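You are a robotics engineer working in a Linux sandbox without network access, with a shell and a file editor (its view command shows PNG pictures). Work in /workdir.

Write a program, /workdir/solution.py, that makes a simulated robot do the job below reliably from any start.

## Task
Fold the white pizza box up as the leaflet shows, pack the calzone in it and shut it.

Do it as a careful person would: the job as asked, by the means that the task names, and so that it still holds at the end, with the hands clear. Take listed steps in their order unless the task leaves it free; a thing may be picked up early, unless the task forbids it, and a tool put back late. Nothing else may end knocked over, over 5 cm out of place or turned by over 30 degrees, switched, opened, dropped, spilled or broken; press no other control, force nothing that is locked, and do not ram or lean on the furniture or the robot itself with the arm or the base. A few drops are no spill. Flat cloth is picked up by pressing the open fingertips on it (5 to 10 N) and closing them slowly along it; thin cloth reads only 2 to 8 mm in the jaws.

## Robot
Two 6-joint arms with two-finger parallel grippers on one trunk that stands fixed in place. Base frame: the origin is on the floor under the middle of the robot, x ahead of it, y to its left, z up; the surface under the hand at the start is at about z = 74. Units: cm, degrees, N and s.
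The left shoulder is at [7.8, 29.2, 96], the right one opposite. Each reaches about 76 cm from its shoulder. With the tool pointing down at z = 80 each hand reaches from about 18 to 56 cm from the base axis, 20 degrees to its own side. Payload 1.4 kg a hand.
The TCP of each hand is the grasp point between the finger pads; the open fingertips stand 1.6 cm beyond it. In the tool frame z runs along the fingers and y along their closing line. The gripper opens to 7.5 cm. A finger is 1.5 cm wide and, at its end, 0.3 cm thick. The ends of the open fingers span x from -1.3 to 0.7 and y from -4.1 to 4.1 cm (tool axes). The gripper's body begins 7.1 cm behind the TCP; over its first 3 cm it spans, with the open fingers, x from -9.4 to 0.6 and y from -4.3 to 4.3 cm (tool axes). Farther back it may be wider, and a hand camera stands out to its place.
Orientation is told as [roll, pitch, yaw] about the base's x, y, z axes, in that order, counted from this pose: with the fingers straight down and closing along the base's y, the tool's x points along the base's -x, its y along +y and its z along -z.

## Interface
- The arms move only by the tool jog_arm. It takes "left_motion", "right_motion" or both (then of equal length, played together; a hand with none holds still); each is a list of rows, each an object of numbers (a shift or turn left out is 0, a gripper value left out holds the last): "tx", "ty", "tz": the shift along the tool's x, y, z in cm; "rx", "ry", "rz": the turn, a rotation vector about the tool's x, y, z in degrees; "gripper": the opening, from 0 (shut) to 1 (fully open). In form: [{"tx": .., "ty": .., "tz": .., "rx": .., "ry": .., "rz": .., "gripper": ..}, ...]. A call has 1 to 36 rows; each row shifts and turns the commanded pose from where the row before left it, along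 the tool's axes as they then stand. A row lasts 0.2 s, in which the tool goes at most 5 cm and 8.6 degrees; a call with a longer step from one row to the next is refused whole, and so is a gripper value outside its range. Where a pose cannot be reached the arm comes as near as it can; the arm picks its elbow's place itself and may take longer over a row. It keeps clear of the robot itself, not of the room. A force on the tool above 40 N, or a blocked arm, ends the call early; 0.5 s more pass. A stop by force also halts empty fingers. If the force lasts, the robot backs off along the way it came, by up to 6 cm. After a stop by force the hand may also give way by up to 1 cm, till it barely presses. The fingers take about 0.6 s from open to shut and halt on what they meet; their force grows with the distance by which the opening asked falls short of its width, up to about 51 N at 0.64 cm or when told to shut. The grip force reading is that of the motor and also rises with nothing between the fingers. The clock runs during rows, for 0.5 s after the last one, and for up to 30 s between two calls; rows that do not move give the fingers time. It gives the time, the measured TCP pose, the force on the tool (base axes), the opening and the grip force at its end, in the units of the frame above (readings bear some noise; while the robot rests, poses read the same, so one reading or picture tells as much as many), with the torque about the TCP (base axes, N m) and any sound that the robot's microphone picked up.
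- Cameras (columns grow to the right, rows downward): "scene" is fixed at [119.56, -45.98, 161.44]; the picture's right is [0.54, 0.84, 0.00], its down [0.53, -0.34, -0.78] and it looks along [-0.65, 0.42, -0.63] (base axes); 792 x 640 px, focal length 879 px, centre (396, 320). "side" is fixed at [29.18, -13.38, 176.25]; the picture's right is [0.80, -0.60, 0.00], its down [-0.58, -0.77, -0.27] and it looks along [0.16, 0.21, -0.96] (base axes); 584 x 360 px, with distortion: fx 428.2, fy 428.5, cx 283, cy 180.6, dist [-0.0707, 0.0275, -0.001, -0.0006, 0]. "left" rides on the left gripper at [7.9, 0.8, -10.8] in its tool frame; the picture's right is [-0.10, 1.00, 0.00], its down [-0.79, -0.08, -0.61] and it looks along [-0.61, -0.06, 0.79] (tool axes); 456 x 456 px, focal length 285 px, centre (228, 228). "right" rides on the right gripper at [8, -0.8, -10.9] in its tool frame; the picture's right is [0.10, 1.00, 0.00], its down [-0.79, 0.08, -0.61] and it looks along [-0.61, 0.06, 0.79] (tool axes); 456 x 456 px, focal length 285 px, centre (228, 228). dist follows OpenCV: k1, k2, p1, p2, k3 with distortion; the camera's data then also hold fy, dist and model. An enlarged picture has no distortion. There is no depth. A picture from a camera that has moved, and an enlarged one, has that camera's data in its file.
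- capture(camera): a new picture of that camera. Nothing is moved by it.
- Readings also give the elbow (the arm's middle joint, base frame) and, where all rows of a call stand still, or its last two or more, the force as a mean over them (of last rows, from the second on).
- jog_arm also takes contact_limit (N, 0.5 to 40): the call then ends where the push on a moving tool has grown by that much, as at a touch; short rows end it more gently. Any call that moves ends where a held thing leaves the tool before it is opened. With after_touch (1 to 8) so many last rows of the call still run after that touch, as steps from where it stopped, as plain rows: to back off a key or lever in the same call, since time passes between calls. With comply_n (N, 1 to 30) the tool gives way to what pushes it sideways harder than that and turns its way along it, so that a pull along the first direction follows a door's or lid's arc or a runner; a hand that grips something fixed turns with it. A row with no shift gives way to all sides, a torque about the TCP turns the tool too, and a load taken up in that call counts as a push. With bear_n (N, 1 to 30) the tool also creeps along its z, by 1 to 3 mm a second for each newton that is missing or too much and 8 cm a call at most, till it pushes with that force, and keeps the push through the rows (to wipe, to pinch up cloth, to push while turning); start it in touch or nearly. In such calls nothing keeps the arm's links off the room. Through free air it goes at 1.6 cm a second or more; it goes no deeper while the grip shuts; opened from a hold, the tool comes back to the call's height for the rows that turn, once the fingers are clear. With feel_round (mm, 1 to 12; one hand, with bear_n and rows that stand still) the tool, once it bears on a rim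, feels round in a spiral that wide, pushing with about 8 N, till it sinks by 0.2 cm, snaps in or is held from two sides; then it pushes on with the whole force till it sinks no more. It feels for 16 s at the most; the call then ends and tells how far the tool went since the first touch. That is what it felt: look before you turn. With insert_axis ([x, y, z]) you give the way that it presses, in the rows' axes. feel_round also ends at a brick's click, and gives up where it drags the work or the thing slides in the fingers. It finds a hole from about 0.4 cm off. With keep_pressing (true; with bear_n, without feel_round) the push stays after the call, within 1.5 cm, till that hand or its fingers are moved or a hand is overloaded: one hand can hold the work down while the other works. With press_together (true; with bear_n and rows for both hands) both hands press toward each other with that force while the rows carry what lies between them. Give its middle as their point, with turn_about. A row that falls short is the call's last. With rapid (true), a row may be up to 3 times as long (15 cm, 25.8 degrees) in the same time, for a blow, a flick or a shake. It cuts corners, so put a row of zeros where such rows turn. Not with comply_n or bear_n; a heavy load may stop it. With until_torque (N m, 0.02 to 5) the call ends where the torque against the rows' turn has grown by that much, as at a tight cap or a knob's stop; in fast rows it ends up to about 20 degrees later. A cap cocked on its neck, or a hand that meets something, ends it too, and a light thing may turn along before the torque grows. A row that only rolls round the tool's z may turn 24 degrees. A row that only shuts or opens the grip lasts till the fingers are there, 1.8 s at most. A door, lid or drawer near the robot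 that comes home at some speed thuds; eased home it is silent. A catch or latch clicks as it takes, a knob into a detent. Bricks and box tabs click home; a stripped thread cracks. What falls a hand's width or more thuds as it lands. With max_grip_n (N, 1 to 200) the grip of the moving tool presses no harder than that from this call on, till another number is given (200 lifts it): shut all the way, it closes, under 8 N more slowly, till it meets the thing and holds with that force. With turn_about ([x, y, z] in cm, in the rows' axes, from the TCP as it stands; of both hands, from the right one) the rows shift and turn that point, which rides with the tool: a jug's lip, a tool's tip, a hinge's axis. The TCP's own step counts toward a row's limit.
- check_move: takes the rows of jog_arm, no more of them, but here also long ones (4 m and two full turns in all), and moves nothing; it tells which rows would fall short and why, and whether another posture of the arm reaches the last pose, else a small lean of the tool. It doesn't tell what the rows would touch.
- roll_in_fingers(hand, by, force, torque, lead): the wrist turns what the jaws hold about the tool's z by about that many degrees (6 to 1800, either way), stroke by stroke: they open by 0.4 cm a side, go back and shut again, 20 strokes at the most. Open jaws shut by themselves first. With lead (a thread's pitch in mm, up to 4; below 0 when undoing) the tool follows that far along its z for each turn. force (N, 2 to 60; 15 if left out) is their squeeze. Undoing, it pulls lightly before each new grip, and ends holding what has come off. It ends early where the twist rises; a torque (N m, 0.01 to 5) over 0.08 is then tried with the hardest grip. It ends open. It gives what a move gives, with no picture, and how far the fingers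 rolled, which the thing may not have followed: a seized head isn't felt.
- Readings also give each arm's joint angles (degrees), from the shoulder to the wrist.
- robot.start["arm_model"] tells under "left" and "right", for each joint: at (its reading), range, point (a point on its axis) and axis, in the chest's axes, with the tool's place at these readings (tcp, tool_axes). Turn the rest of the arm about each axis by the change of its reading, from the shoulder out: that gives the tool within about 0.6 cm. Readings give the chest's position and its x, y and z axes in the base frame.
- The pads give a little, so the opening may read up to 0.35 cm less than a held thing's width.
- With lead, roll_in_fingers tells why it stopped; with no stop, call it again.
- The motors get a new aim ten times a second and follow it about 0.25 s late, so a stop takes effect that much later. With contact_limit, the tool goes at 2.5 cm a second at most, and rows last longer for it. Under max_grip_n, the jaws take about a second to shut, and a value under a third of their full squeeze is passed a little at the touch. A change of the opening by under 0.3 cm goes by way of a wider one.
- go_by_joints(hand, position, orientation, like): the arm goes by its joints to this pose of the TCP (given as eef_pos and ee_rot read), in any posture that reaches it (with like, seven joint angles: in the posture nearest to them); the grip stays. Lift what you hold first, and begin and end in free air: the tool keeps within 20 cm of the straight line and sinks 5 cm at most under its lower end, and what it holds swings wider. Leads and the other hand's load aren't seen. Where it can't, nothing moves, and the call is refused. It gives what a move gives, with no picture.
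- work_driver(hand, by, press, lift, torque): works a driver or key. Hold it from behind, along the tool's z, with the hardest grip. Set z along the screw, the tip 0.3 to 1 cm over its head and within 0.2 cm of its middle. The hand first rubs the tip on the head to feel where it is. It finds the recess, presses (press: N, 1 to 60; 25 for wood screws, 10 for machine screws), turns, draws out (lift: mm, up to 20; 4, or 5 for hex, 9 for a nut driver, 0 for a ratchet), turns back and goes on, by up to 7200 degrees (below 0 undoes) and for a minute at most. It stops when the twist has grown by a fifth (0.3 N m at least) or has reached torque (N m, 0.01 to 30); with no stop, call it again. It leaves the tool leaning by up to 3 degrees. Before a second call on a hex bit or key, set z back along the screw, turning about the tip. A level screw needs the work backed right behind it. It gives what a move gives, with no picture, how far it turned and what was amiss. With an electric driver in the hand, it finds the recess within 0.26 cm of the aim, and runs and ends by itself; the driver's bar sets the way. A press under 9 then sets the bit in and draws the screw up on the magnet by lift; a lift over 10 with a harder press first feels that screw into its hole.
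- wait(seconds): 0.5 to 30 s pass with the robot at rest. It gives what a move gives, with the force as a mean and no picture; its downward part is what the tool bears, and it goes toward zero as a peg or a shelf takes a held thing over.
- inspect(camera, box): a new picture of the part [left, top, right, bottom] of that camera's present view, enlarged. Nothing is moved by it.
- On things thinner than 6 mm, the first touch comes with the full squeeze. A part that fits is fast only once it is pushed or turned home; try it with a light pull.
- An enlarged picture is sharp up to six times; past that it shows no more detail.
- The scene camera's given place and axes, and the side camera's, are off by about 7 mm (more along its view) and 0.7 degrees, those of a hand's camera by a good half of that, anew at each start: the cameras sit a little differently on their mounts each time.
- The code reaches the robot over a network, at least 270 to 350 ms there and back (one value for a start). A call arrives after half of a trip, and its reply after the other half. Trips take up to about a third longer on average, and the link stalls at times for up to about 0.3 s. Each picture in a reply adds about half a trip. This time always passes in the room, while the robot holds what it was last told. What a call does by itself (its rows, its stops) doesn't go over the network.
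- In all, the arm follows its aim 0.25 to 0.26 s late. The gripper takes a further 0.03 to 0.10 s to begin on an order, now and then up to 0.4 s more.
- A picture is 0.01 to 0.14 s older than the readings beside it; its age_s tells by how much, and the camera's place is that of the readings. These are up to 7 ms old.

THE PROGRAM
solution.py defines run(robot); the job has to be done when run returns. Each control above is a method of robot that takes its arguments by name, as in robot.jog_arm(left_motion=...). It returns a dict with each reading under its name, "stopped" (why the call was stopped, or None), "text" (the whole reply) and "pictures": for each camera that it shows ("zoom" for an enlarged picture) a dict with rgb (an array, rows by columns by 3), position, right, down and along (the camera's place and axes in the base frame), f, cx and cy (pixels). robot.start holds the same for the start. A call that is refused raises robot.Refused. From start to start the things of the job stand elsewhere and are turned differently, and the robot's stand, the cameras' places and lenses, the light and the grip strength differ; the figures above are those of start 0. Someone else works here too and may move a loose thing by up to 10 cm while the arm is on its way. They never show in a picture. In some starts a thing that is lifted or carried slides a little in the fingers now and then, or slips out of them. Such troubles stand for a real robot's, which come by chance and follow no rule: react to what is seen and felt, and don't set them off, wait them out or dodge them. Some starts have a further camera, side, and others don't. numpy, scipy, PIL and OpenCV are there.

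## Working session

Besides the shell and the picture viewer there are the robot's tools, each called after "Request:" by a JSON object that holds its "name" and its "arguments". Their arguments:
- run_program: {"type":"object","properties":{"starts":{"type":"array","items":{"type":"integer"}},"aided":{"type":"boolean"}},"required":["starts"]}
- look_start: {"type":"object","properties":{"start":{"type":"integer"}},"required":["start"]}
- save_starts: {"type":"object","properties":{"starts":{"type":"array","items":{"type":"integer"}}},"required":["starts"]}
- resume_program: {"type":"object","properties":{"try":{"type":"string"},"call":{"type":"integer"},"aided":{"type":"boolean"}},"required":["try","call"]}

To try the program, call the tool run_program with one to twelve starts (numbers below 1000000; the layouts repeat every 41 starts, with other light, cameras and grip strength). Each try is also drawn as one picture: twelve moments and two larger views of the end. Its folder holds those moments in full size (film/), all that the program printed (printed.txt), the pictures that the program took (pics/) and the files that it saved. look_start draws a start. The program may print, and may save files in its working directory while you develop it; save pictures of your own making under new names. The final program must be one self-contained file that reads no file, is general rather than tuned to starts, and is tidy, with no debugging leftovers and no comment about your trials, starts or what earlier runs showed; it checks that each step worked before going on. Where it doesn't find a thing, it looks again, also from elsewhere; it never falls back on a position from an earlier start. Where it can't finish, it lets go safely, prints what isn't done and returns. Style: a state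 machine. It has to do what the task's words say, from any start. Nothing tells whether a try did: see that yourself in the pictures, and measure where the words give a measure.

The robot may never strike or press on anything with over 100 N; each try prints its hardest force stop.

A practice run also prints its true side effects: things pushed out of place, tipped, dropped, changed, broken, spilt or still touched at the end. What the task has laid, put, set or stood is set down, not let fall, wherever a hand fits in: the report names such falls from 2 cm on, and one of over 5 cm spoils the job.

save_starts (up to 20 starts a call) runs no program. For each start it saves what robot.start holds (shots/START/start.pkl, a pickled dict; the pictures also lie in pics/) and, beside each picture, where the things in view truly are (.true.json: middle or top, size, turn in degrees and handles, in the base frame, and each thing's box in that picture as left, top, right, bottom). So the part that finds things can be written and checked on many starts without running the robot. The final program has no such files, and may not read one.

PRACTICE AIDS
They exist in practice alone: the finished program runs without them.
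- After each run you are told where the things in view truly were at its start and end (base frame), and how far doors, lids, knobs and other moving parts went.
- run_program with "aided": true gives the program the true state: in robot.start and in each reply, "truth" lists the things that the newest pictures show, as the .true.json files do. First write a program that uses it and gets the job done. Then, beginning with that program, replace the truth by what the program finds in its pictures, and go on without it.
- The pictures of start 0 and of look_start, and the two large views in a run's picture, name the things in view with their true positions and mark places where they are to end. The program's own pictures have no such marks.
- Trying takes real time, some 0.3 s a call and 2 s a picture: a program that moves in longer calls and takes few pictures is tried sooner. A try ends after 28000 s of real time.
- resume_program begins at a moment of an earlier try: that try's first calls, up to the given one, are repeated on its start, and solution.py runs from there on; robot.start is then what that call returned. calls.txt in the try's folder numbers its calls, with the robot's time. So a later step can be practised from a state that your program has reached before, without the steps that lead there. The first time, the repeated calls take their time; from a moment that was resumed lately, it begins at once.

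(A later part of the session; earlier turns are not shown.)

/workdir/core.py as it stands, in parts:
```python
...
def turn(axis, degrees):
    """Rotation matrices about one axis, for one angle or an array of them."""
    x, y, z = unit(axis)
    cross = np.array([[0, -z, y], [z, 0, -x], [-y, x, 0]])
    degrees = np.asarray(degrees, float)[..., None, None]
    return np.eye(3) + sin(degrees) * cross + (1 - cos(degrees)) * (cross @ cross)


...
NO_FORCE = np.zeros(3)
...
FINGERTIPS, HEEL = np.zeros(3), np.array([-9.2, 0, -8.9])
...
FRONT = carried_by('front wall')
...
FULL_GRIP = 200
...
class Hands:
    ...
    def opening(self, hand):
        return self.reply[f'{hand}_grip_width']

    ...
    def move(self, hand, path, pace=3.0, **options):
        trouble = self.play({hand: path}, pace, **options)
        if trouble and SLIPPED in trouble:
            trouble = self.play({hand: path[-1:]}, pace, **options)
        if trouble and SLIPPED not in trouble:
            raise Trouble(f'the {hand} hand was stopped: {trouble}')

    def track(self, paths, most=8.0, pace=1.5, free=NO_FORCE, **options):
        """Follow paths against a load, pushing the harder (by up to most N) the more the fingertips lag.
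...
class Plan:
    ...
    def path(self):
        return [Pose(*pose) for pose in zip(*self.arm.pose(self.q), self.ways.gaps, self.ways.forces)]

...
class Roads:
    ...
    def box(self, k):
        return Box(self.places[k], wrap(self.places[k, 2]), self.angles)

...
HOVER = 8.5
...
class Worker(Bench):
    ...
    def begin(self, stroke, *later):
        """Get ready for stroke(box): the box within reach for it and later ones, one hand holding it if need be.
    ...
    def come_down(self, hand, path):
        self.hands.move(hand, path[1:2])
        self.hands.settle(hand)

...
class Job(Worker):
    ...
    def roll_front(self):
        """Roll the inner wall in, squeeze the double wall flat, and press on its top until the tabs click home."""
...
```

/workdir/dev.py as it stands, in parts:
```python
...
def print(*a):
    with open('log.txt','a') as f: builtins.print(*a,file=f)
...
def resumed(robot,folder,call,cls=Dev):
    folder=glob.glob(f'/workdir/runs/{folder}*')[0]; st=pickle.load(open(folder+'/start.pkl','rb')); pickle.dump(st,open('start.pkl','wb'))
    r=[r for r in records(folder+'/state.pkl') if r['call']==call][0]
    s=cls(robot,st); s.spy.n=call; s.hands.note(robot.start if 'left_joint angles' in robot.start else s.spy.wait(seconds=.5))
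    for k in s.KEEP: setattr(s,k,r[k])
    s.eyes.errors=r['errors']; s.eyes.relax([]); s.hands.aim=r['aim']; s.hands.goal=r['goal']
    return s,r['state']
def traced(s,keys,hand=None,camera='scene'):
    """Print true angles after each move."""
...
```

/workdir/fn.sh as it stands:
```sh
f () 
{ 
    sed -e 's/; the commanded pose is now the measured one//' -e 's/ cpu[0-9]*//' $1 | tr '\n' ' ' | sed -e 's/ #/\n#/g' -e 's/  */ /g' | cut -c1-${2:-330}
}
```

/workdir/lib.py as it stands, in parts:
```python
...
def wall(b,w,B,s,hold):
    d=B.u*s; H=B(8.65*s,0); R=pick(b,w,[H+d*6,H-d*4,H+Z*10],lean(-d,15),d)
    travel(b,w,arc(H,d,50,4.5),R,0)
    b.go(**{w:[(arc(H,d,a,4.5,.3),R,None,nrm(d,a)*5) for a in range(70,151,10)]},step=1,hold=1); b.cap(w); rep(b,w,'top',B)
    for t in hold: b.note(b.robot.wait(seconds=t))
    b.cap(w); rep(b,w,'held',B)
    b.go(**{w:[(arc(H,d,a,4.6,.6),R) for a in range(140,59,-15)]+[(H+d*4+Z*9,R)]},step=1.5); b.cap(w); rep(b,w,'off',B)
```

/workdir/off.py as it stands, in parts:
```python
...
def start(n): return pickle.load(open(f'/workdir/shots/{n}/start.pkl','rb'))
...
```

```bash
cd /workdir; . fn.sh; for n in 63 42 46 94; do echo == $n; f runs/080_start$n/log.txt 300 | tail -n +3 | grep -v "^ *$" | awk 'NR>0' | tail -14; done
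```

```text
== 63
#390 t785 RECOVER look 4v box(38.5 12.0 59.8) 
#395 t795 FOLD_EARS goal (47.5 9.0 83.8) 3s carry Trouble while folding the ears in: no clear way for the right arm
#395 t795 RECOVER look 4v box(38.5 12.1 59.8) 
#399 t795 FOLD_EARS goal (44.5 12.1 71.8) 3s carry Trouble while folding the ears in: no clear way for the right arm
#399 t795 RECOVER look 4v box(38.5 12.1 59.8) 
#403 t795 FOLD_EARS goal (47.5 9.1 77.8) 2s carry Trouble while folding the ears in: no clear way for the right arm
#403 t795 RECOVER look 4v box(38.5 12.1 59.8) 
#407 t795 FOLD_EARS goal (47.5 6.1 89.8) 3s carry aim 1v r c1.1 z(-0.0 -0.3 -0.9) d(-0.1 0.0 -0.0) look 4v err(-0.0 0.3 -0.6) box(47.5 6.0 88.6) aim 1v l c0.5 z(-0.3 -0.0 -0.9) d(-0.1 -0.2 -0.0) aim 1v r c3.4 z(0.7 -0.3 -0.6) d(0.1 -0.3 -0.1) look 4v box(47.5 5.9 88.6) ls=86 lbe=93
#447 t902 FOLD_EARS
#447 t902 SQUARE_SIDES aim 1v err(0.1 0.5 -0.3) l c0.1 z(0.0 -0.2 -1.0) d(0.0 0.3 -0.0) look 4v box(47.6 6.1 88.6) rs=92
#457 t922 SQUARE_SIDES
#457 t922 RAISE_FRONT goal (35.6 -2.9 4.6) 3s carry aim 1v err(-0.2 0.3 -0.4) l c0.1 z(0.0 -0.2 -1.0) d(-0.2 0.1 -0.0) look 4v box(35.7 0.1 10.7) carry aim 1v err(0.0 -0.4 -0.1) Eiw+4 l c0.0 z(-0.0 0.0 -1.0) d(-0.0 -0.3 0.0) look 4v box(35.8 -2.9 5.3) ls=91 aim 1v err(0.3 -0.0 0.2) l c0.0 z(0.0 0.0 
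#500 t1006 RAISE_FRONT
#500 t1006 ROLL_FRONT aim 1v l c0.3 z(-0.0 -0.3 -0.9) Trouble while rolling the inner wall in and latching it: the box is not as it was STOPPED END t1017 calls 502 pics 161 
== 42
#389 t786 SQUARE_SIDES
#389 t786 RAISE_FRONT aim 1v l c0.0 z(0.0 0.0 -1.0) d(-0.1 -0.0 0.0) aim 1v Eiw+4 r c0.6 z(-0.1 0.6 -0.8) d(0.1 -0.1 -0.1) look 4v box(31.4 11.9 -11.0) fw=51
#415 t833 RAISE_FRONT
#415 t833 ROLL_FRONT aim 1v l c1.1 z(0.1 -0.3 -0.9) d(-0.0 0.3 -0.0) aim 1v r c0.0 z(-0.4 0.4 -0.8) d(-0.0 -0.1 -0.0) look 5v box(31.4 12.1 -11.0) fw=53 wt=40 iw=71 ls=88 rs=88 rfe=89
#452 t898 SQUARE_SIDES
#452 t898 RAISE_FRONT
#452 t898 ROLL_FRONT aim 1v l c0.9 z(0.1 -0.3 -0.9) d(-0.1 0.1 -0.0) aim 1v r c0.0 z(-0.4 0.4 -0.8) d(0.2 0.4 0.0) look 4v Efw+7 box(31.3 12.0 -11.5) fw=53 ls=92 rs=92
#494 t964 SQUARE_SIDES
#494 t964 RAISE_FRONT
#494 t964 ROLL_FRONT aim 1v Efw+7 Eiw-4 l c0.8 z(0.1 -0.3 -0.9) d(-0.1 0.0 -0.0) aim 1v err(0.1 -0.4 -0.2) Efw+7 Eiw-4 r c0.0 z(-0.4 0.4 -0.8) d(0.1 -0.4 0.0) look 4v Eiw-10 box(31.1 11.9 -12.4) fw=52
#535 t1032 SQUARE_SIDES
#535 t1032 RAISE_FRONT
#535 t1032 ROLL_FRONT aim 1v Eiw-10 BAD l c0.8 z(0.1 -0.3 -0.9) d(-0.0 0.1 0.0) aim 1v err(0.1 0.3 0.5) r c0.0 z(-0.4 0.4 -0.8) d(0.2 0.8 -0.3) look 5v box(30.9 11.9 -13.5) fw=53 rfe=92
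#581 t1108 SQUARE_SIDES STOPPED END t1108 calls 581 pics 155 
== 46
#363 t788 SQUARE_SIDES aim 1v r c0.0 z(-0.0 -0.0 -1.0) d(-0.1 0.1 -0.0) look 4v box(38.6 -22.6 -22.8) ls=91
#373 t810 SQUARE_SIDES
#373 t810 RAISE_FRONT goal (29.6 -10.6 1.2) 1s carry aim 1v err(-0.2 -0.6 0.2) r c0.0 z(0.0 0.0 -1.0) d(-0.3 -0.6 -0.0) look 4v box(30.1 -10.8 0.7) aim 1v l c0.0 z(0.0 0.0 -1.0) d(-0.0 0.1 -0.0) aim 1v r c0.3 z(0.2 0.4 -0.9) d(-0.2 -0.2 -0.0) look 4v Eiw+4 box(30.3 -10.0 3.6) fw=51 wt=5 iw=20
#412 t885 RAISE_FRONT
#412 t885 ROLL_FRONT aim 1v Eiw+4 l c0.9 z(-0.0 -0.3 -0.9) d(-0.0 0.2 0.0) aim 1v err(0.0 -0.3 0.4) Eiw+4 r c0.3 z(-0.4 0.4 -0.8) d(0.2 -0.2 0.1) !! 430 ['stopped in row 2 (right hand): the held thing left the tool'] look 4v box(30.4 -10.2 4.7) fw=52 wt=53 iw=35 rfe=90 rbe=85
#439 t927 SQUARE_SIDES
#439 t927 RAISE_FRONT
#439 t927 ROLL_FRONT aim 1v l c0.6 z(-0.0 -0.3 -0.9) d(-0.1 0.0 0.0) aim 3v r c0.4 z(-0.4 0.4 -0.8) d(0.1 -0.0 -0.0) look 4v box(30.3 -10.4 4.6) fw=52
#482 t997 SQUARE_SIDES
#482 t997 RAISE_FRONT
#482 t997 ROLL_FRONT aim 1v l c0.5 z(-0.0 -0.3 -0.9) d(-0.2 0.1 -0.0) aim 3v r c0.4 z(-0.4 0.4 -0.8) d(0.1 -0.0 -0.1) look 4v box(29.7 -10.6 3.8) fw=52 lfe=88
#525 t1067 SQUARE_SIDES
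#525 t1067 RAISE_FRONT
#525 t1067 ROLL_FRONT aim 1v l c1.0 z(-0.0 -0.3 -0.9) d(-0.2 0.1 -0.0) aim 3v r c0.4 z(-0.4 0.4 -0.8) d(0.1 0.0 -0.1) look 4v Eiw+9 box(29.7 -11.0 3.4) fw=52 wt=57 STOPPED END t1138 calls 568 pics 168 
== 94
#361 t792 FOLD_EARS goal (38.5 -6.7 -0.0) 2s carry aim 1v r c0.5 z(-0.0 0.3 -0.9) d(-0.1 0.0 0.0) look 4v box(38.4 -6.9 0.1) ls=90 aim 1v r c0.8 z(0.3 -0.0 -0.9) d(0.2 -0.0 -0.0) aim 1v err(-0.1 -0.3 -0.0) Eiw+4 l c2.5 z(0.1 -0.5 -0.9) d(-0.3 -0.4 -0.1) look 4v box(38.4 -7.0 0.1) ls=84 lbe=94
#400 t871 FOLD_EARS
#400 t871 SQUARE_SIDES aim 1v r c0.0 z(-0.0 -0.0 -1.0) d(-0.0 0.0 -0.0) look 4v box(38.2 -6.9 -0.0) ls=91
#410 t891 SQUARE_SIDES aim 1v err(0.3 -0.2 0.3) r c0.1 z(0.0 0.2 -1.0) d(0.2 -0.1 -0.0) look 4v box(38.5 -7.1 0.6) rs=92
#419 t904 SQUARE_SIDES
#419 t904 RAISE_FRONT aim 1v l c0.3 z(0.0 0.0 -1.0) d(-0.1 0.0 -0.0) aim 1v err(0.4 0.1 0.2) r c0.3 z(0.0 0.4 -0.9) d(0.3 0.1 -0.0) look 4v box(38.5 -7.0 0.8) fw=51 wt=4
#447 t959 RAISE_FRONT
#447 t959 ROLL_FRONT aim 1v l c0.3 z(-0.0 -0.3 -0.9) d(-0.2 -0.1 0.0) aim 3v r c1.4 z(-0.4 0.4 -0.8) d(0.0 0.1 0.0) !! 465 ['stopped in row 2 (right hand): the held thing left the tool'] look 4v Eiw+6 box(38.7 -7.5 0.2) fw=52 wt=23 iw=78
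#483 t1025 SQUARE_SIDES
#483 t1025 RAISE_FRONT
#483 t1025 ROLL_FRONT aim 1v l c0.3 z(-0.0 -0.3 -0.9) d(-0.1 -0.1 0.0) aim 1v err(0.3 0.2 0.1) r c1.1 z(-0.4 0.4 -0.8) d(0.2 0.0 0.1) look 4v box(38.7 -7.6 -0.1) fw=52 wt=27 lfe=89
#526 t1098 SQUARE_SIDES
#526 t1098 RAISE_FRONT
#526 t1098 ROLL_FRONT aim 1v l c0.3 z(0.0 -0.3 -0.9) d(0.0 -0.1 0.1) aim 1v r c1.1 z(-0.4 0.4 -0.8) d(0.3 0.2 0.0) look 4v box(38.3 -8.2 -5.3) fw=52 STOPPED END t1168 calls 568 pics 166 
```

```bash
cd /workdir; cat > solution.py <<'E'
import sys; sys.path.insert(0,'/workdir')
from dev import *
def run(robot):
    t=robot.start['time']; folder,call=min([('080_start46',412,885),('080_start42',415,833),('080_start94',447,959)],key=lambda x:abs(x[2]-t))[:2]
    s,state=resumed(robot,folder,call); s.FIX=True; s.spy.capture(camera='scene')
    traced(s,FRONT+['left side','right side','left front ear','right front ear'])
    try: s.roll_front()
    except Trouble as t: print(t)
E
```

```text
(no output)
```

Request:
{"name": "resume_program", "arguments": {"try": "080_start46", "call": 412, "aided": true}}

```text
start 46: the program ran to its end; ended at 939 s after 46 calls; force stops 0; side effects: none; picture: runs/081_start46/film.png
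truly, at the start (base frame, cm): white pizza box middle [29.2, 7.2, 74.1], turned 46.0 degrees; calzone middle [66.6, -18.5, 76.7], turned 19.0 degrees; white pizza box inside top [29.1, 7.3, 74.3], turned 46.0 degrees; white pizza box right side middle [37.1, 15.3, 74.1], turned to 0.0 degrees (shut 90.0, open 0.0); white pizza box right back ear middle [28.7, 23.5, 74.1], turned to 0.0 degrees (shut 90.0, open 0.0); white pizza box left front ear middle [29.7, -9.1, 74.1], turned to -0.0 degrees (shut 90.0, open 0.0); white pizza box inner wall middle [41.9, -5.2, 74.1], turned to -0.0 degrees (shut 90.0, open 0.0); white pizza box wall top middle [39.8, -3.2, 74.1], turned to -0.0 degrees (shut 90.0, open 0.0); white pizza box right front ear middle [45.5, 7.0, 74.1], turned to -0.0 degrees (shut 90.0, open 0.0); white pizza box back wall middle [20.8, 15.5, 74.1], turned to -0.0 degrees (shut 90.0, open 0.0); pizza box leaflet middle [57.9, 22.4, 87.3], turned -42.0 degrees; white pizza box front wall middle [37.7, -1.1, 74.1], turned to -0.0 degrees (shut 90.0, open 0.0); white pizza box right lid wing middle [19.6, 31.0, 74.1], turned to 0.0 degrees (shut 90.0, open 0.0); white pizza box left side middle [21.3, -0.9, 74.1], turned to 0.0 degrees (shut 90.0, open 0.0); white pizza box lid middle [12.7, 23.4, 74.1], turned to 0.0 degrees (shut 90.0, open 0.0); white pizza box left back ear middle [12.9, 7.3, 74.1], turned to 0.0 degrees (shut 90.0, open 0.0)
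truly, at the end (base frame, cm): white pizza box middle [30.8, -9.9, 74.1], turned 5.0 degrees; calzone middle [66.6, -18.5, 76.7], turned 19.0 degrees; white pizza box inside top [30.8, -9.8, 74.3], turned 5.0 degrees; white pizza box inner wall middle [31.7, -20.0, 80.5], turned to 37.5 degrees (shut 90.0, open 0.0); white pizza box left front ear middle [25.9, -19.2, 76.8], turned to 89.3 degrees (shut 90.0, open 0.0); white pizza box wall top middle [31.9, -22.2, 78.7], turned to 55.0 degrees (shut 90.0, open 0.0); white pizza box front wall middle [31.7, -20.7, 76.3], turned to 52.2 degrees (shut 90.0, open 0.0); white pizza box left side middle [22.2, -10.7, 76.8], turned to 90.1 degrees (shut 90.0, open 0.0); white pizza box right front ear middle [37.2, -18.3, 76.7], turned to 89.6 degrees (shut 90.0, open 0.0); white pizza box right side middle [39.4, -9.2, 76.8], turned to 91.6 degrees (shut 90.0, open 0.0); white pizza box right back ear middle [35.7, -0.6, 76.7], turned to 88.1 degrees (shut 90.0, open 0.0); white pizza box left back ear middle [24.4, -1.8, 76.8], turned to 92.6 degrees (shut 90.0, open 0.0); white pizza box back wall middle [29.8, 1.9, 74.1], turned to 0.0 degrees (shut 90.0, open 0.0); white pizza box lid middle [28.9, 13.1, 74.1], turned to 0.0 degrees (shut 90.0, open 0.0); white pizza box right lid wing middle [39.1, 14.3, 74.2], turned to 0.2 degrees (shut 90.0, open 0.0); white pizza box left lid wing middle [18.6, 12.6, 74.2], turned to 0.4 degrees (shut 90.0, open 0.0)
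truly, parts that move: white pizza box right side turns from 90 (shut) to 0 (open) degrees: 0 at the start, 0 to 156.8 on the way, 91.6 at the end; white pizza box right back ear turns from 90 (shut) to 0 (open) degrees: 0 at the start, -64.8 to 156.7 on the way, 88.1 at the end; white pizza box left front ear turns from 90 (shut) to 0 (open) degrees: -0 at the start, -43.7 to 153.3 on the way, 89.3 at the end; white pizza box inner wall turns from 90 (shut) to 0 (open) degrees: -0 at the start, -0.6 to 66.8 on the way, 37.5 at the end; white pizza box wall top turns from 90 (shut) to 0 (open) degrees: -0 at the start, -0 to 96 on the way, 55 at the end; white pizza box right front ear turns from 90 (shut) to 0 (open) degrees: -0 at the start, -65.1 to 154.1 on the way, 89.6 at the end; white pizza box back wall turns from 90 (shut) to 0 (open) degrees: -0 at the start, -3.5 to 0.2 on the way, 0 at the end; white pizza box front wall turns from 90 (shut) to 0 (open) degrees: -0 at the start, -0.8 to 90.6 on the way, 52.2 at the end
```

Request:
{"name": "resume_program", "arguments": {"try": "080_start42", "call": 415, "aided": true}}

```text
start 42: the program ran to its end; ended at 919 s after 65 calls; force stops 0; side effects: none; picture: runs/082_start42/film.png
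truly, at the start (base frame, cm): white pizza box middle [46.9, 19.1, 74.1], turned 75.0 degrees; calzone middle [69.1, -7.4, 76.7], turned 170.0 degrees; white pizza box inside top [46.7, 19.2, 74.3], turned 75.0 degrees; white pizza box right lid wing middle [26.9, 35.2, 74.1], turned to 0.0 degrees (shut 90.0, open 0.0); white pizza box right back ear middle [38.5, 33.1, 74.1], turned to 0.0 degrees (shut 90.0, open 0.0); white pizza box lid flap middle [14.1, 28.0, 74.1], turned to 0.0 degrees (shut 90.0, open 0.0); white pizza box lid middle [24.6, 25.2, 74.1], turned to 0.0 degrees (shut 90.0, open 0.0); white pizza box back wall middle [35.5, 22.2, 74.1], turned to -0.0 degrees (shut 90.0, open 0.0); white pizza box right side middle [49.9, 30.1, 74.1], turned to 0.0 degrees (shut 90.0, open 0.0); white pizza box left lid wing middle [21.5, 15.4, 74.1], turned to 0.0 degrees (shut 90.0, open 0.0)
truly, at the end (base frame, cm): white pizza box middle [31.3, 11.8, 74.1], turned -11.0 degrees; calzone middle [69.1, -7.4, 76.7], turned 170.0 degrees; white pizza box inside top [31.4, 12.0, 74.3], turned -11.0 degrees; white pizza box left front ear middle [24.0, 4.2, 76.9], turned to 89.0 degrees (shut 90.0, open 0.0); white pizza box inner wall middle [29.5, 2.2, 79.7], turned to 71.0 degrees (shut 90.0, open 0.0); white pizza box left side middle [22.8, 13.5, 76.8], turned to 88.3 degrees (shut 90.0, open 0.0); white pizza box wall top middle [29.0, -0.3, 78.7], turned to 40.9 degrees (shut 90.0, open 0.0); white pizza box front wall middle [29.3, 1.2, 76.3], turned to 52.9 degrees (shut 90.0, open 0.0); white pizza box right front ear middle [35.3, 2.0, 76.9], turned to 89.0 degrees (shut 90.0, open 0.0); white pizza box left back ear middle [27.2, 21.2, 76.9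], turned to 96.7 degrees (shut 90.0, open 0.0); white pizza box right side middle [39.9, 10.2, 76.8], turned to 88.3 degrees (shut 90.0, open 0.0); white pizza box right back ear middle [38.7, 19.3, 76.9], turned to 90.6 degrees (shut 90.0, open 0.0); white pizza box back wall middle [33.6, 23.4, 74.2], turned to 0.1 degrees (shut 90.0, open 0.0); white pizza box left lid wing middle [25.7, 36.8, 74.2], turned to 0.5 degrees (shut 90.0, open 0.0); white pizza box lid middle [35.7, 34.5, 74.2], turned to -0.1 degrees (shut 90.0, open 0.0); white pizza box right lid wing middle [45.9, 32.9, 74.2], turned to 0.3 degrees (shut 90.0, open 0.0)
truly, parts that move: white pizza box right lid wing turns from 90 (shut) to 0 (open) degrees: 0 at the start, 0 to 0.4 on the way, 0.3 at the end; white pizza box right back ear turns from 90 (shut) to 0 (open) degrees: 0 at the start, -65.9 to 152.2 on the way, 90.6 at the end; white pizza box lid flap turns from 90 (shut) to 0 (open) degrees: 0 at the start, 0 to 0.2 on the way, 0.2 at the end; white pizza box lid turns from 90 (shut) to 0 (open) degrees: 0 at the start, -0.4 to 9.9 on the way, -0.1 at the end; white pizza box back wall turns from 90 (shut) to 0 (open) degrees: -0 at the start, -12.7 to 0.3 on the way, 0.1 at the end; white pizza box right side turns from 90 (shut) to 0 (open) degrees: 0 at the start, 0 to 157 on the way, 88.3 at the end; white pizza box left lid wing turns from 90 (shut) to 0 (open) degrees: 0 at the start, 0 to 0.7 on the way, 0.5 at the end; white pizza box left back ear turns from 90 (shut) to 0 (open) degrees: 0 at the start, -73.3 to 161.6 on the way, 96.7 at the end
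```

```bash
cd /workdir; ./lg 2 200
```

```text
== 081_start46
#413 t887 cpu0 ROLL_FRONT
   aim 1v Eiw+4 l c0.9 z(-0.0 -0.3 -0.9) d(-0.0 0.2 0.0)
   aim 1v err(0.1 -0.3 0.5) Eiw+4 r c0.3 z(-0.4 0.4 -0.8) d(0.3 -0.1 0.1)
  421 goal(-4.9 -18.1 8.2) at(-5.1 -18.0 8.4) f(0 0 0) F(-0 0 1) w4.14 fw51 wt5 iw20 ls90 rs92 lfe91 rfe91 b(30.5 -9.8 3.8)
  423 goal(-4.9 -16.0 6.6) at(-5.0 -16.1 6.6) f(0 0 0) F(1 -2 0) w4.14 fw53 wt5 iw21 ls90 rs92 lfe91 rfe91 b(30.5 -9.8 3.8)
  425 goal(-4.9 -11.1 6.9) at(-5.2 -11.2 7.1) f(-0 1 0) F(1 -2 -1) w4.14 fw83 wt8 iw25 ls90 rs92 lfe91 rfe91 b(30.5 -9.8 3.8)
  427 goal(-4.9 -9.2 6.7) at(-5.2 -9.7 6.8) f(0 2 -0) F(1 -3 -0) w4.10 fw90 wt12 iw32 ls90 rs92 lfe91 rfe91 b(30.5 -9.7 3.8)
  429 goal(-4.9 -7.9 5.8) at(-5.2 -8.2 6.4) f(-0 3 -1) F(0 -4 4) w4.10 fw91 wt25 iw43 ls90 rs92 lfe92 rfe91 b(30.5 -9.7 3.8)
  431 goal(-4.9 -7.9 5.8) at(-5.3 -8.1 6.2) f(-0 3 -3) F(0 -4 3) w4.14 fw90 wt27 iw44 ls90 rs92 lfe92 rfe91 b(30.5 -9.7 3.8)
  433 goal(-4.9 -7.9 5.8) at(-5.3 -8.1 6.0) f(-0 3 -4) F(-1 -3 3) w4.14 fw90 wt30 iw44 ls90 rs92 lfe92 rfe91 b(30.5 -9.7 3.8)
  435 goal(-4.9 -7.9 4.7) at(-5.1 -7.6 4.8) f(0 3 -7) F(-1 -2 4) w4.03 fw90 wt53 iw46 ls90 rs92 lfe92 rfe91 b(30.5 -9.7 3.8)
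  437 goal(-4.9 -8.1 3.9) at(-5.2 -7.5 4.3) f(0 3 -7) F(-2 -3 6) w3.38 fw90 wt65 iw49 ls90 rs92 lfe92 rfe92 b(30.5 -9.7 3.8)
  !! 438 ['stopped in row 2 (right hand): the held thing left the tool; the commanded pose is now the measured one']
  439 goal(-4.8 -8.6 3.1) at(-5.4 -8.1 4.0) f(0 0 0) F(1 -0 1) w2.48 fw87 wt75 iw63 ls90 rs91 lfe91 rfe92 b(30.4 -9.6 3.4)
  441 goal(-5.1 -8.7 3.1) at(-4.7 -8.1 2.3) f(0 3 -11) F(-4 -1 5) w2.45 fw89 wt94 iw59 ls90 rs91 lfe90 rfe90 b(30.6 -9.4 4.1) tilt1
  443 goal(-5.2 -8.7 3.1) at(-4.8 -8.0 2.2) f(1 3 -8) F(-3 -1 4) w2.48 fw89 wt94 iw59 ls90 rs91 lfe90 rfe90 b(30.7 -9.4 4.4)
  445 goal(-5.5 -9.4 2.5) at(-4.9 -8.3 2.2) f(1 3 -5) F(-5 -3 6) w1.98 fw89 wt96 iw64 ls90 rs91 lfe90 rfe90 b(30.9 -9.1 4.4)
  447 goal(-5.5 -9.4 2.5) at(-4.8 -8.2 2.2) f(0 3 -4) F(-2 -2 6) w1.94 fw89 wt96 iw65 ls90 rs91 lfe90 rfe90 b(30.9 -9.1 4.4)
  449 goal(-5.5 -9.4 2.5) at(-4.8 -8.2 2.3) f(-0 3 -4) F(-2 -3 5) w1.94 fw89 wt95 iw65 ls90 rs91 lfe90 rfe90 b(30.9 -9.1 4.4)
  451 goal(-5.5 -9.2 2.2) at(-4.8 -8.2 2.2) f(0 2 -2) F(-1 -2 4) w1.91 fw89 wt94 iw67 ls90 rs91 lfe90 rfe90 b(30.9 -9.1 4.4)
  453 goal(-5.4 -8.8 10.5) at(-5.3 -8.8 10.0) f(0 0 0) F(1 -1 -1) w3.92 fw52 wt55 iw38 ls90 rs92 lfe89 rfe90 b(30.8 -9.9 5.0)
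   look 4v box(30.8 -10.1 4.7) fw=52 wt=55 iw=38 ls=90 lfe=89 lbe=93 rs=92 rfe=90 rbe=88
== 082_start42
#416 t834 cpu0 ROLL_FRONT
   aim 1v l c1.1 z(0.1 -0.3 -0.9) d(0.0 0.2 -0.0)
   aim 1v r c0.0 z(-0.4 0.4 -0.8) d(0.0 0.0 0.0)
  424 goal(-5.0 -17.9 8.4) at(-4.8 -17.7 8.5) f(0 0 0) F(0 -1 2) w4.06 fw51 wt1 iw26 ls84 rs85 lfe91 rfe92 b(31.3 11.8 -10.7)
  426 goal(-5.0 -15.7 6.8) at(-5.3 -16.1 6.6) f(0 0 0) F(-1 -3 2) w4.06 fw56 wt2 iw30 ls84 rs85 lfe91 rfe92 b(31.3 11.8 -10.7)
  428 goal(-5.1 -11.0 6.9) at(-5.3 -11.1 6.8) f(-0 1 0) F(-1 -3 -1) w4.06 fw86 wt4 iw31 ls84 rs85 lfe91 rfe92 b(31.3 11.8 -10.7)
  430 goal(-5.1 -9.0 6.7) at(-5.3 -9.9 6.6) f(0 2 0) F(-2 -6 1) w4.03 fw91 wt10 iw40 ls84 rs85 lfe100 rfe102 b(31.3 11.8 -10.7)
  432 goal(-5.1 -9.0 6.7) at(-5.3 -9.5 6.6) f(-0 4 -1) F(-1 -5 2) w4.03 fw92 wt11 iw44 ls84 rs85 lfe104 rfe106 b(31.3 11.8 -10.7)
  434 goal(-5.1 -9.0 6.7) at(-5.3 -9.1 6.8) f(0 5 -1) F(0 -4 1) w4.03 fw92 wt11 iw46 ls84 rs85 lfe104 rfe106 b(31.3 11.8 -10.7)
  436 goal(-5.0 -7.6 5.8) at(-5.4 -7.9 6.2) f(-0 3 -1) F(-2 -6 3) w4.06 fw92 wt20 iw56 ls84 rs85 lfe106 rfe108 b(31.3 11.8 -11.0)
  438 goal(-5.0 -7.6 5.8) at(-5.3 -7.7 6.0) f(0 3 -2) F(-1 -3 4) w4.06 fw92 wt21 iw58 ls84 rs85 lfe106 rfe108 b(31.3 11.8 -11.0)
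  440 goal(-5.0 -7.7 4.7) at(-5.3 -7.5 4.9) f(1 3 -5) F(-3 -4 5) w4.06 fw92 wt26 iw75 ls84 rs85 lfe105 rfe108 b(31.3 11.8 -11.0)
  442 goal(-5.0 -7.9 3.9) at(-5.2 -7.6 4.9) f(1 3 -5) F(-1 -7 8) w3.60 fw91 wt17 iw90 ls84 rs85 lfe102 rfe105 b(31.3 11.8 -11.0)
  444 goal(-5.0 -7.9 3.9) at(-5.3 -7.6 4.8) f(1 3 -7) F(3 -2 9) w3.53 fw91 wt17 iw91 ls84 rs86 lfe102 rfe104 b(31.3 11.8 -11.0)
  446 goal(-5.0 -7.9 3.9) at(-5.3 -7.6 4.7) f(0 3 -9) F(3 -1 12) w3.50 fw91 wt17 iw92 ls85 rs86 lfe101 rfe104 b(31.3 11.8 -11.0)
  448 goal(-5.0 -8.2 3.1) at(-5.2 -8.2 2.9) f(0 3 -11) F(-3 -8 11) w2.51 fw90 wt28 iw120 ls86 rs87 lfe90 rfe90 b(31.3 11.8 -11.0)
  450 goal(-5.0 -8.6 2.5) at(-5.0 -8.5 2.4) f(1 3 -10) F(-6 -6 11) w1.91 fw90 wt36 iw126 ls87 rs87 lfe90 rfe90 b(31.3 11.8 -11.0)
  452 goal(-5.0 -8.5 2.2) at(-5.1 -8.9 2.6) f(-0 2 -2) F(0 -2 4) w0.89 fw91 wt57 iw122 ls88 rs88 lfe90 rfe90 b(31.3 11.8 -11.0)
  454 goal(-5.0 -8.9 2.0) at(-5.1 -8.9 2.5) f(0 0 -12) F(1 3 16) w1.35 fw90 wt53 iw119 ls88 rs88 lfe90 rfe90 b(31.3 11.8 -11.0)
  456 goal(-5.0 -8.9 2.0) at(-5.2 -9.0 2.5) f(0 0 -12) F(-1 -1 14) w1.06 fw90 wt55 iw121 ls88 rs88 lfe90 rfe90 b(31.3 11.8 -11.0)
  458 goal(-5.0 -8.9 2.0) at(-5.3 -9.0 2.2) f(0 0 -19) F(-0 1 22) w1.35 fw89 wt71 iw103 ls88 rs88 lfe90 rfe90 b(31.3 11.8 -11.0)
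  460 goal(-5.0 -8.9 2.0) at(-5.3 -9.1 2.2) f(0 0 -19) F(-0 0 22) w1.29 fw89 wt71 iw102 ls88 rs88 lfe90 rfe90 b(31.3 11.8 -11.0)
  462 goal(-5.0 -8.9 2.0) at(-5.3 -9.1 2.2) f(0 0 -25) F(-1 -1 24) w1.32 fw89 wt71 iw103 ls88 rs88 lfe90 rfe90 b(31.3 11.8 -11.0)
  464 goal(-5.0 -8.9 2.0) at(-5.3 -9.2 2.1) f(0 0 -25) F(-1 -0 25) w1.25 fw89 wt71 iw103 ls88 rs88 lfe90 rfe90 b(31.3 11.8 -11.0)
  466 goal(-5.0 -8.9 2.0) at(-5.3 -9.1 2.1) f(0 0 -30) F(0 1 24) w1.39 fw89 wt71 iw103 ls88 rs88 lfe90 rfe90 b(31.3 11.8 -11.0)
  468 goal(-5.0 -8.9 2.0) at(-5.3 -9.2 2.1) f(0 0 -30) F(0 -0 24) w1.29 fw89 wt71 iw103 ls88 rs88 lfe90 rfe90 b(31.3 11.8 -11.0)
  470 goal(-5.0 -8.9 10.5) at(-5.2 -9.1 9.8) f(0 0 0) F(1 0 -2) w3.27 fw53 wt41 iw71 ls88 rs88 lfe89 rfe89 b(31.3 11.8 -11.0)
   look 6v box(31.5 12.1 -11.0) fw=53 wt=41 iw=71 ls=88 lfe=89 lbe=97 rs=88 rfe=89 rbe=91
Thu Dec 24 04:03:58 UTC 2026
```

```bash
cd /workdir; cat > solution.py <<'E'
import sys; sys.path.insert(0,'/workdir')
from dev import *
def run(robot):
    t=robot.start['time']; folder,call=min([('080_start46',412,885),('080_start42',415,833),('080_start94',447,959)],key=lambda x:abs(x[2]-t))[:2]
    s,state=resumed(robot,folder,call); s.FIX=True; s.spy.capture(camera='scene'); hands=s.hands
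    traced(s,FRONT)
    hand,path,_=s.begin(front_roll); box=s.box; wall=path[-1]
    s.come_down(hand,path); s.on=False
    hands.move(hand,path[2:4],1.0)
    hands.track({hand:path[4:6]},6)
    hands.track({hand:path[6:-2]},8,free=box.v,max_grip_n=25); s.on=True
    hands.move(hand,path[-2:-1]*6,max_grip_n=30)
    try:
      if hands.opening(hand)>1.2:
        hands.move(hand,[path[-2]._replace(force=NO_FORCE)]*6,max_grip_n=200)
      for lean,up in ((-10,0),(-18,4),(0,8)):
        if hands.opening(hand)>1.2:
          p=wall._replace(axes=turn(box.u,lean)@wall.axes,force=Z*up,tip=wall.tip-Z*.5)
          hands.move(hand,[p._replace(gap=hands.opening(hand)+.4)]*4); hands.move(hand,[p]*6)
      core.MOST_STRAIN=8.5
      for down in (20,28):
        if hands.opening(hand)<1.3 and hands.clicks<2:
          p=wall._replace(force=-Z*down,spot=HEEL)
          hands.move(hand,[wall._replace(force=-Z*4,spot=HEEL)]*5,max_grip_n=40)
          hands.move(hand,[p]*6,max_grip_n=4)
          if hands.clicks<2: hands.move(hand,[p._replace(gap=1.3)]*5)
    except Trouble as t: print(t)
    loose=wall._replace(gap=hands.opening(hand)+2,force=NO_FORCE,tip=wall.tip+Z)
    hands.move(hand,[loose]*4+[loose._replace(tip=wall.tip+Z*HOVER)],max_grip_n=FULL_GRIP)
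E
```

```text
(no output)
```

Request:
{"name": "resume_program", "arguments": {"try": "080_start46", "call": 412, "aided": true}}

```text
start 46: the program ran to its end; ended at 939 s after 34 calls; force stops 0; side effects: none; picture: runs/083_start46/film.png
truly, at the start (base frame, cm): white pizza box middle [29.2, 7.2, 74.1], turned 46.0 degrees; calzone middle [66.6, -18.5, 76.7], turned 19.0 degrees; white pizza box inside top [29.1, 7.3, 74.3], turned 46.0 degrees; white pizza box right side middle [37.1, 15.3, 74.1], turned to 0.0 degrees (shut 90.0, open 0.0); white pizza box right back ear middle [28.7, 23.5, 74.1], turned to 0.0 degrees (shut 90.0, open 0.0); white pizza box left front ear middle [29.7, -9.1, 74.1], turned to -0.0 degrees (shut 90.0, open 0.0); white pizza box inner wall middle [41.9, -5.2, 74.1], turned to -0.0 degrees (shut 90.0, open 0.0); white pizza box wall top middle [39.8, -3.2, 74.1], turned to -0.0 degrees (shut 90.0, open 0.0); white pizza box right front ear middle [45.5, 7.0, 74.1], turned to -0.0 degrees (shut 90.0, open 0.0); white pizza box back wall middle [20.8, 15.5, 74.1], turned to -0.0 degrees (shut 90.0, open 0.0); pizza box leaflet middle [57.9, 22.4, 87.3], turned -42.0 degrees; white pizza box front wall middle [37.7, -1.1, 74.1], turned to -0.0 degrees (shut 90.0, open 0.0); white pizza box right lid wing middle [19.6, 31.0, 74.1], turned to 0.0 degrees (shut 90.0, open 0.0); white pizza box left side middle [21.3, -0.9, 74.1], turned to 0.0 degrees (shut 90.0, open 0.0); white pizza box lid middle [12.7, 23.4, 74.1], turned to 0.0 degrees (shut 90.0, open 0.0); white pizza box left back ear middle [12.9, 7.3, 74.1], turned to 0.0 degrees (shut 90.0, open 0.0)
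truly, at the end (base frame, cm): white pizza box middle [31.1, -9.0, 74.1], turned 4.0 degrees; calzone middle [66.6, -18.5, 76.7], turned 19.0 degrees; white pizza box inside top [31.1, -8.9, 74.3], turned 4.0 degrees; white pizza box wall top middle [31.7, -17.9, 79.5], turned to 88.6 degrees (shut 90.0, open 0.0); white pizza box left side middle [22.5, -9.6, 76.8], turned to 90.0 degrees (shut 90.0, open 0.0); white pizza box left front ear middle [26.0, -18.3, 76.8], turned to 89.6 degrees (shut 90.0, open 0.0); white pizza box right side middle [39.7, -8.4, 76.8], turned to 91.3 degrees (shut 90.0, open 0.0); white pizza box left back ear middle [24.8, -0.8, 76.8], turned to 92.3 degrees (shut 90.0, open 0.0); white pizza box inner wall middle [31.7, -17.5, 76.9], turned to 90.6 degrees (shut 90.0, open 0.0); white pizza box right back ear middle [36.2, 0.0, 76.7], turned to 92.7 degrees (shut 90.0, open 0.0); white pizza box front wall middle [31.8, -18.2, 76.8], turned to 89.5 degrees (shut 90.0, open 0.0); white pizza box back wall middle [30.3, 2.8, 74.1], turned to 0.0 degrees (shut 90.0, open 0.0); white pizza box right front ear middle [37.4, -17.5, 76.7], turned to 89.6 degrees (shut 90.0, open 0.0); white pizza box lid middle [29.5, 14.0, 74.1], turned to -0.0 degrees (shut 90.0, open 0.0); white pizza box left lid wing middle [19.2, 13.7, 74.2], turned to 0.4 degrees (shut 90.0, open 0.0); white pizza box right lid wing middle [39.7, 15.1, 74.2], turned to 0.2 degrees (shut 90.0, open 0.0)
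truly, parts that move: white pizza box right side turns from 90 (shut) to 0 (open) degrees: 0 at the start, 0 to 92 on the way, 91.3 at the end; white pizza box right back ear turns from 90 (shut) to 0 (open) degrees: 0 at the start, 0 to 93.2 on the way, 92.7 at the end; white pizza box left front ear turns from 90 (shut) to 0 (open) degrees: -0 at the start, -0 to 91.8 on the way, 89.6 at the end; white pizza box inner wall turns from 90 (shut) to 0 (open) degrees: -0 at the start, -0 to 113.5 on the way, 90.6 at the end; white pizza box wall top turns from 90 (shut) to 0 (open) degrees: -0 at the start, -0 to 95.9 on the way, 88.6 at the end; white pizza box right front ear turns from 90 (shut) to 0 (open) degrees: -0 at the start, -0 to 91.7 on the way, 89.6 at the end; white pizza box back wall turns from 90 (shut) to 0 (open) degrees: -0 at the start, -0.7 to 0.2 on the way, 0 at the end; white pizza box front wall turns from 90 (shut) to 0 (open) degrees: -0 at the start, -0 to 90.6 on the way, 89.5 at the end
```

Request:
{"name": "resume_program", "arguments": {"try": "080_start42", "call": 415, "aided": true}}

```text
start 42: the program ran to its end; ended at 879 s after 31 calls; force stops 0; side effects: takeout box is still touched; picture: runs/084_start42/film.png
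truly, at the start (base frame, cm): white pizza box middle [46.9, 19.1, 74.1], turned 75.0 degrees; calzone middle [69.1, -7.4, 76.7], turned 170.0 degrees; white pizza box inside top [46.7, 19.2, 74.3], turned 75.0 degrees; white pizza box right lid wing middle [26.9, 35.2, 74.1], turned to 0.0 degrees (shut 90.0, open 0.0); white pizza box right back ear middle [38.5, 33.1, 74.1], turned to 0.0 degrees (shut 90.0, open 0.0); white pizza box lid flap middle [14.1, 28.0, 74.1], turned to 0.0 degrees (shut 90.0, open 0.0); white pizza box lid middle [24.6, 25.2, 74.1], turned to 0.0 degrees (shut 90.0, open 0.0); white pizza box back wall middle [35.5, 22.2, 74.1], turned to -0.0 degrees (shut 90.0, open 0.0); white pizza box right side middle [49.9, 30.1, 74.1], turned to 0.0 degrees (shut 90.0, open 0.0); white pizza box left lid wing middle [21.5, 15.4, 74.1], turned to 0.0 degrees (shut 90.0, open 0.0)
truly, at the end (base frame, cm): white pizza box middle [31.3, 11.8, 74.1], turned -11.0 degrees; calzone middle [69.1, -7.4, 76.7], turned 170.0 degrees; white pizza box inside top [31.4, 12.0, 74.3], turned -11.0 degrees; white pizza box left back ear middle [27.2, 21.2, 76.8], turned to 96.8 degrees (shut 90.0, open 0.0); white pizza box left side middle [22.8, 13.5, 76.8], turned to 89.0 degrees (shut 90.0, open 0.0); white pizza box wall top middle [29.6, 3.1, 79.5], turned to 82.8 degrees (shut 90.0, open 0.0); white pizza box back wall middle [33.6, 23.4, 74.1], turned to 0.2 degrees (shut 90.0, open 0.0); white pizza box left front ear middle [24.0, 4.2, 76.8], turned to 89.6 degrees (shut 90.0, open 0.0); white pizza box inner wall middle [29.7, 3.5, 76.9], turned to 96.4 degrees (shut 90.0, open 0.0); white pizza box front wall middle [29.6, 2.8, 76.8], turned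 to 89.5 degrees (shut 90.0, open 0.0); white pizza box right back ear middle [38.6, 19.4, 76.8], turned to 90.6 degrees (shut 90.0, open 0.0); white pizza box right front ear middle [35.3, 2.0, 76.9], turned to 89.6 degrees (shut 90.0, open 0.0); white pizza box right side middle [39.9, 10.2, 76.8], turned to 89.0 degrees (shut 90.0, open 0.0); white pizza box lid middle [35.7, 34.5, 74.2], turned to -0.1 degrees (shut 90.0, open 0.0); white pizza box left lid wing middle [25.7, 36.8, 74.2], turned to 0.5 degrees (shut 90.0, open 0.0); white pizza box right lid wing middle [45.9, 32.9, 74.2], turned to 0.3 degrees (shut 90.0, open 0.0)
truly, parts that move: white pizza box right lid wing turns from 90 (shut) to 0 (open) degrees: 0 at the start, 0 to 0.3 on the way, 0.3 at the end; white pizza box right back ear turns from 90 (shut) to 0 (open) degrees: 0 at the start, 0 to 90.6 on the way, 90.6 at the end; white pizza box lid flap turns from 90 (shut) to 0 (open) degrees: 0 at the start, 0 to 0 on the way, 0 at the end; white pizza box lid turns from 90 (shut) to 0 (open) degrees: 0 at the start, -0.1 to 0 on the way, -0.1 at the end; white pizza box back wall turns from 90 (shut) to 0 (open) degrees: -0 at the start, -0 to 0.2 on the way, 0.2 at the end; white pizza box right side turns from 90 (shut) to 0 (open) degrees: 0 at the start, 0 to 89 on the way, 89 at the end; white pizza box left lid wing turns from 90 (shut) to 0 (open) degrees: 0 at the start, 0 to 0.5 on the way, 0.5 at the end; white pizza box inner wall turns from 90 (shut) to 0 (open) degrees: 26.3 at the start, 26.3 to 124.7 on the way, 96.4 at the end
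```

```bash
cd /workdir; ./lg 2 200 | grep -v aim
```

```text
== 083_start46
  421 goal(-5.0 -18.1 8.3) at(-5.0 -18.1 8.4) f(0 0 0) F(2 -1 -0) w4.14 fw51 wt5 iw20 b(30.5 -9.8 3.8)
  !! 430 ['stopped in row 2 (right hand): the held thing left the tool; the commanded pose is now the measured one']
  434 goal(-5.2 -9.0 2.2) at(-5.1 -8.3 2.5) f(0 2 -2) F(1 -2 6) w1.84 fw89 wt93 iw68 b(30.6 -9.3 4.1)
  436 goal(-5.2 -9.2 2.2) at(-5.0 -8.5 2.6) f(0 0 0) F(0 -1 4) w1.48 fw89 wt81 iw87 b(30.6 -9.1 4.1)
  438 goal(-5.3 -9.3 1.5) at(-5.2 -8.4 2.4) f(0 0 0) F(-2 0 7) w2.02 fw90 wt80 iw85 b(30.6 -9.4 4.7)
  440 goal(-5.4 -9.8 1.5) at(-5.1 -8.9 2.4) f(0 0 0) F(-2 -2 9) w1.01 fw90 wt68 iw112 b(30.9 -9.0 3.5)
  442 goal(-5.4 -9.8 2.0) at(-5.1 -8.9 2.4) f(0 0 -4) F(0 3 8) w0.86 fw90 wt66 iw114 b(30.9 -9.0 3.4)
  !! 443 ['heard: click, click']
  444 goal(-5.3 -9.8 2.0) at(-5.2 -9.0 2.1) f(0 0 -20) F(1 2 20) w0.94 fw90 wt81 iw100 b(30.9 -9.0 3.1)
  446 goal(-5.7 -9.7 10.5) at(-5.5 -9.8 10.0) f(0 0 0) F(2 0 -2) w2.95 fw90 wt89 iw91 b(31.1 -9.0 4.1)
== 084_start42
  424 goal(-5.0 -17.9 8.4) at(-4.9 -17.8 8.5) f(0 0 0) F(2 1 0) w4.06 fw51 wt1 iw26 b(31.3 11.8 -10.7)
  438 goal(-5.0 -8.5 2.2) at(-5.2 -8.9 2.7) f(-0 2 -2) F(-0 -3 4) w0.86 fw90 wt58 iw122 b(31.3 11.8 -11.0)
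  440 goal(-5.0 -8.9 2.0) at(-5.1 -9.1 2.7) f(0 0 -4) F(1 2 7) w0.82 fw90 wt58 iw121 b(31.3 11.8 -11.0)
  442 goal(-5.0 -8.9 2.0) at(-5.3 -9.2 2.4) f(0 0 -20) F(-0 1 23) w0.82 fw90 wt59 iw121 b(31.3 11.8 -11.0)
  !! 443 ['heard: click, click']
  444 goal(-5.0 -8.9 2.0) at(-5.3 -9.3 2.2) f(0 0 -20) F(0 0 22) w1.32 fw90 wt83 iw98 b(31.3 11.8 -11.0)
  446 goal(-5.0 -8.9 10.5) at(-5.2 -9.3 9.7) f(0 0 0) F(0 -0 -2) w3.33 fw90 wt83 iw96 b(31.3 11.8 -11.0)
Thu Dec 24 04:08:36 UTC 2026
```

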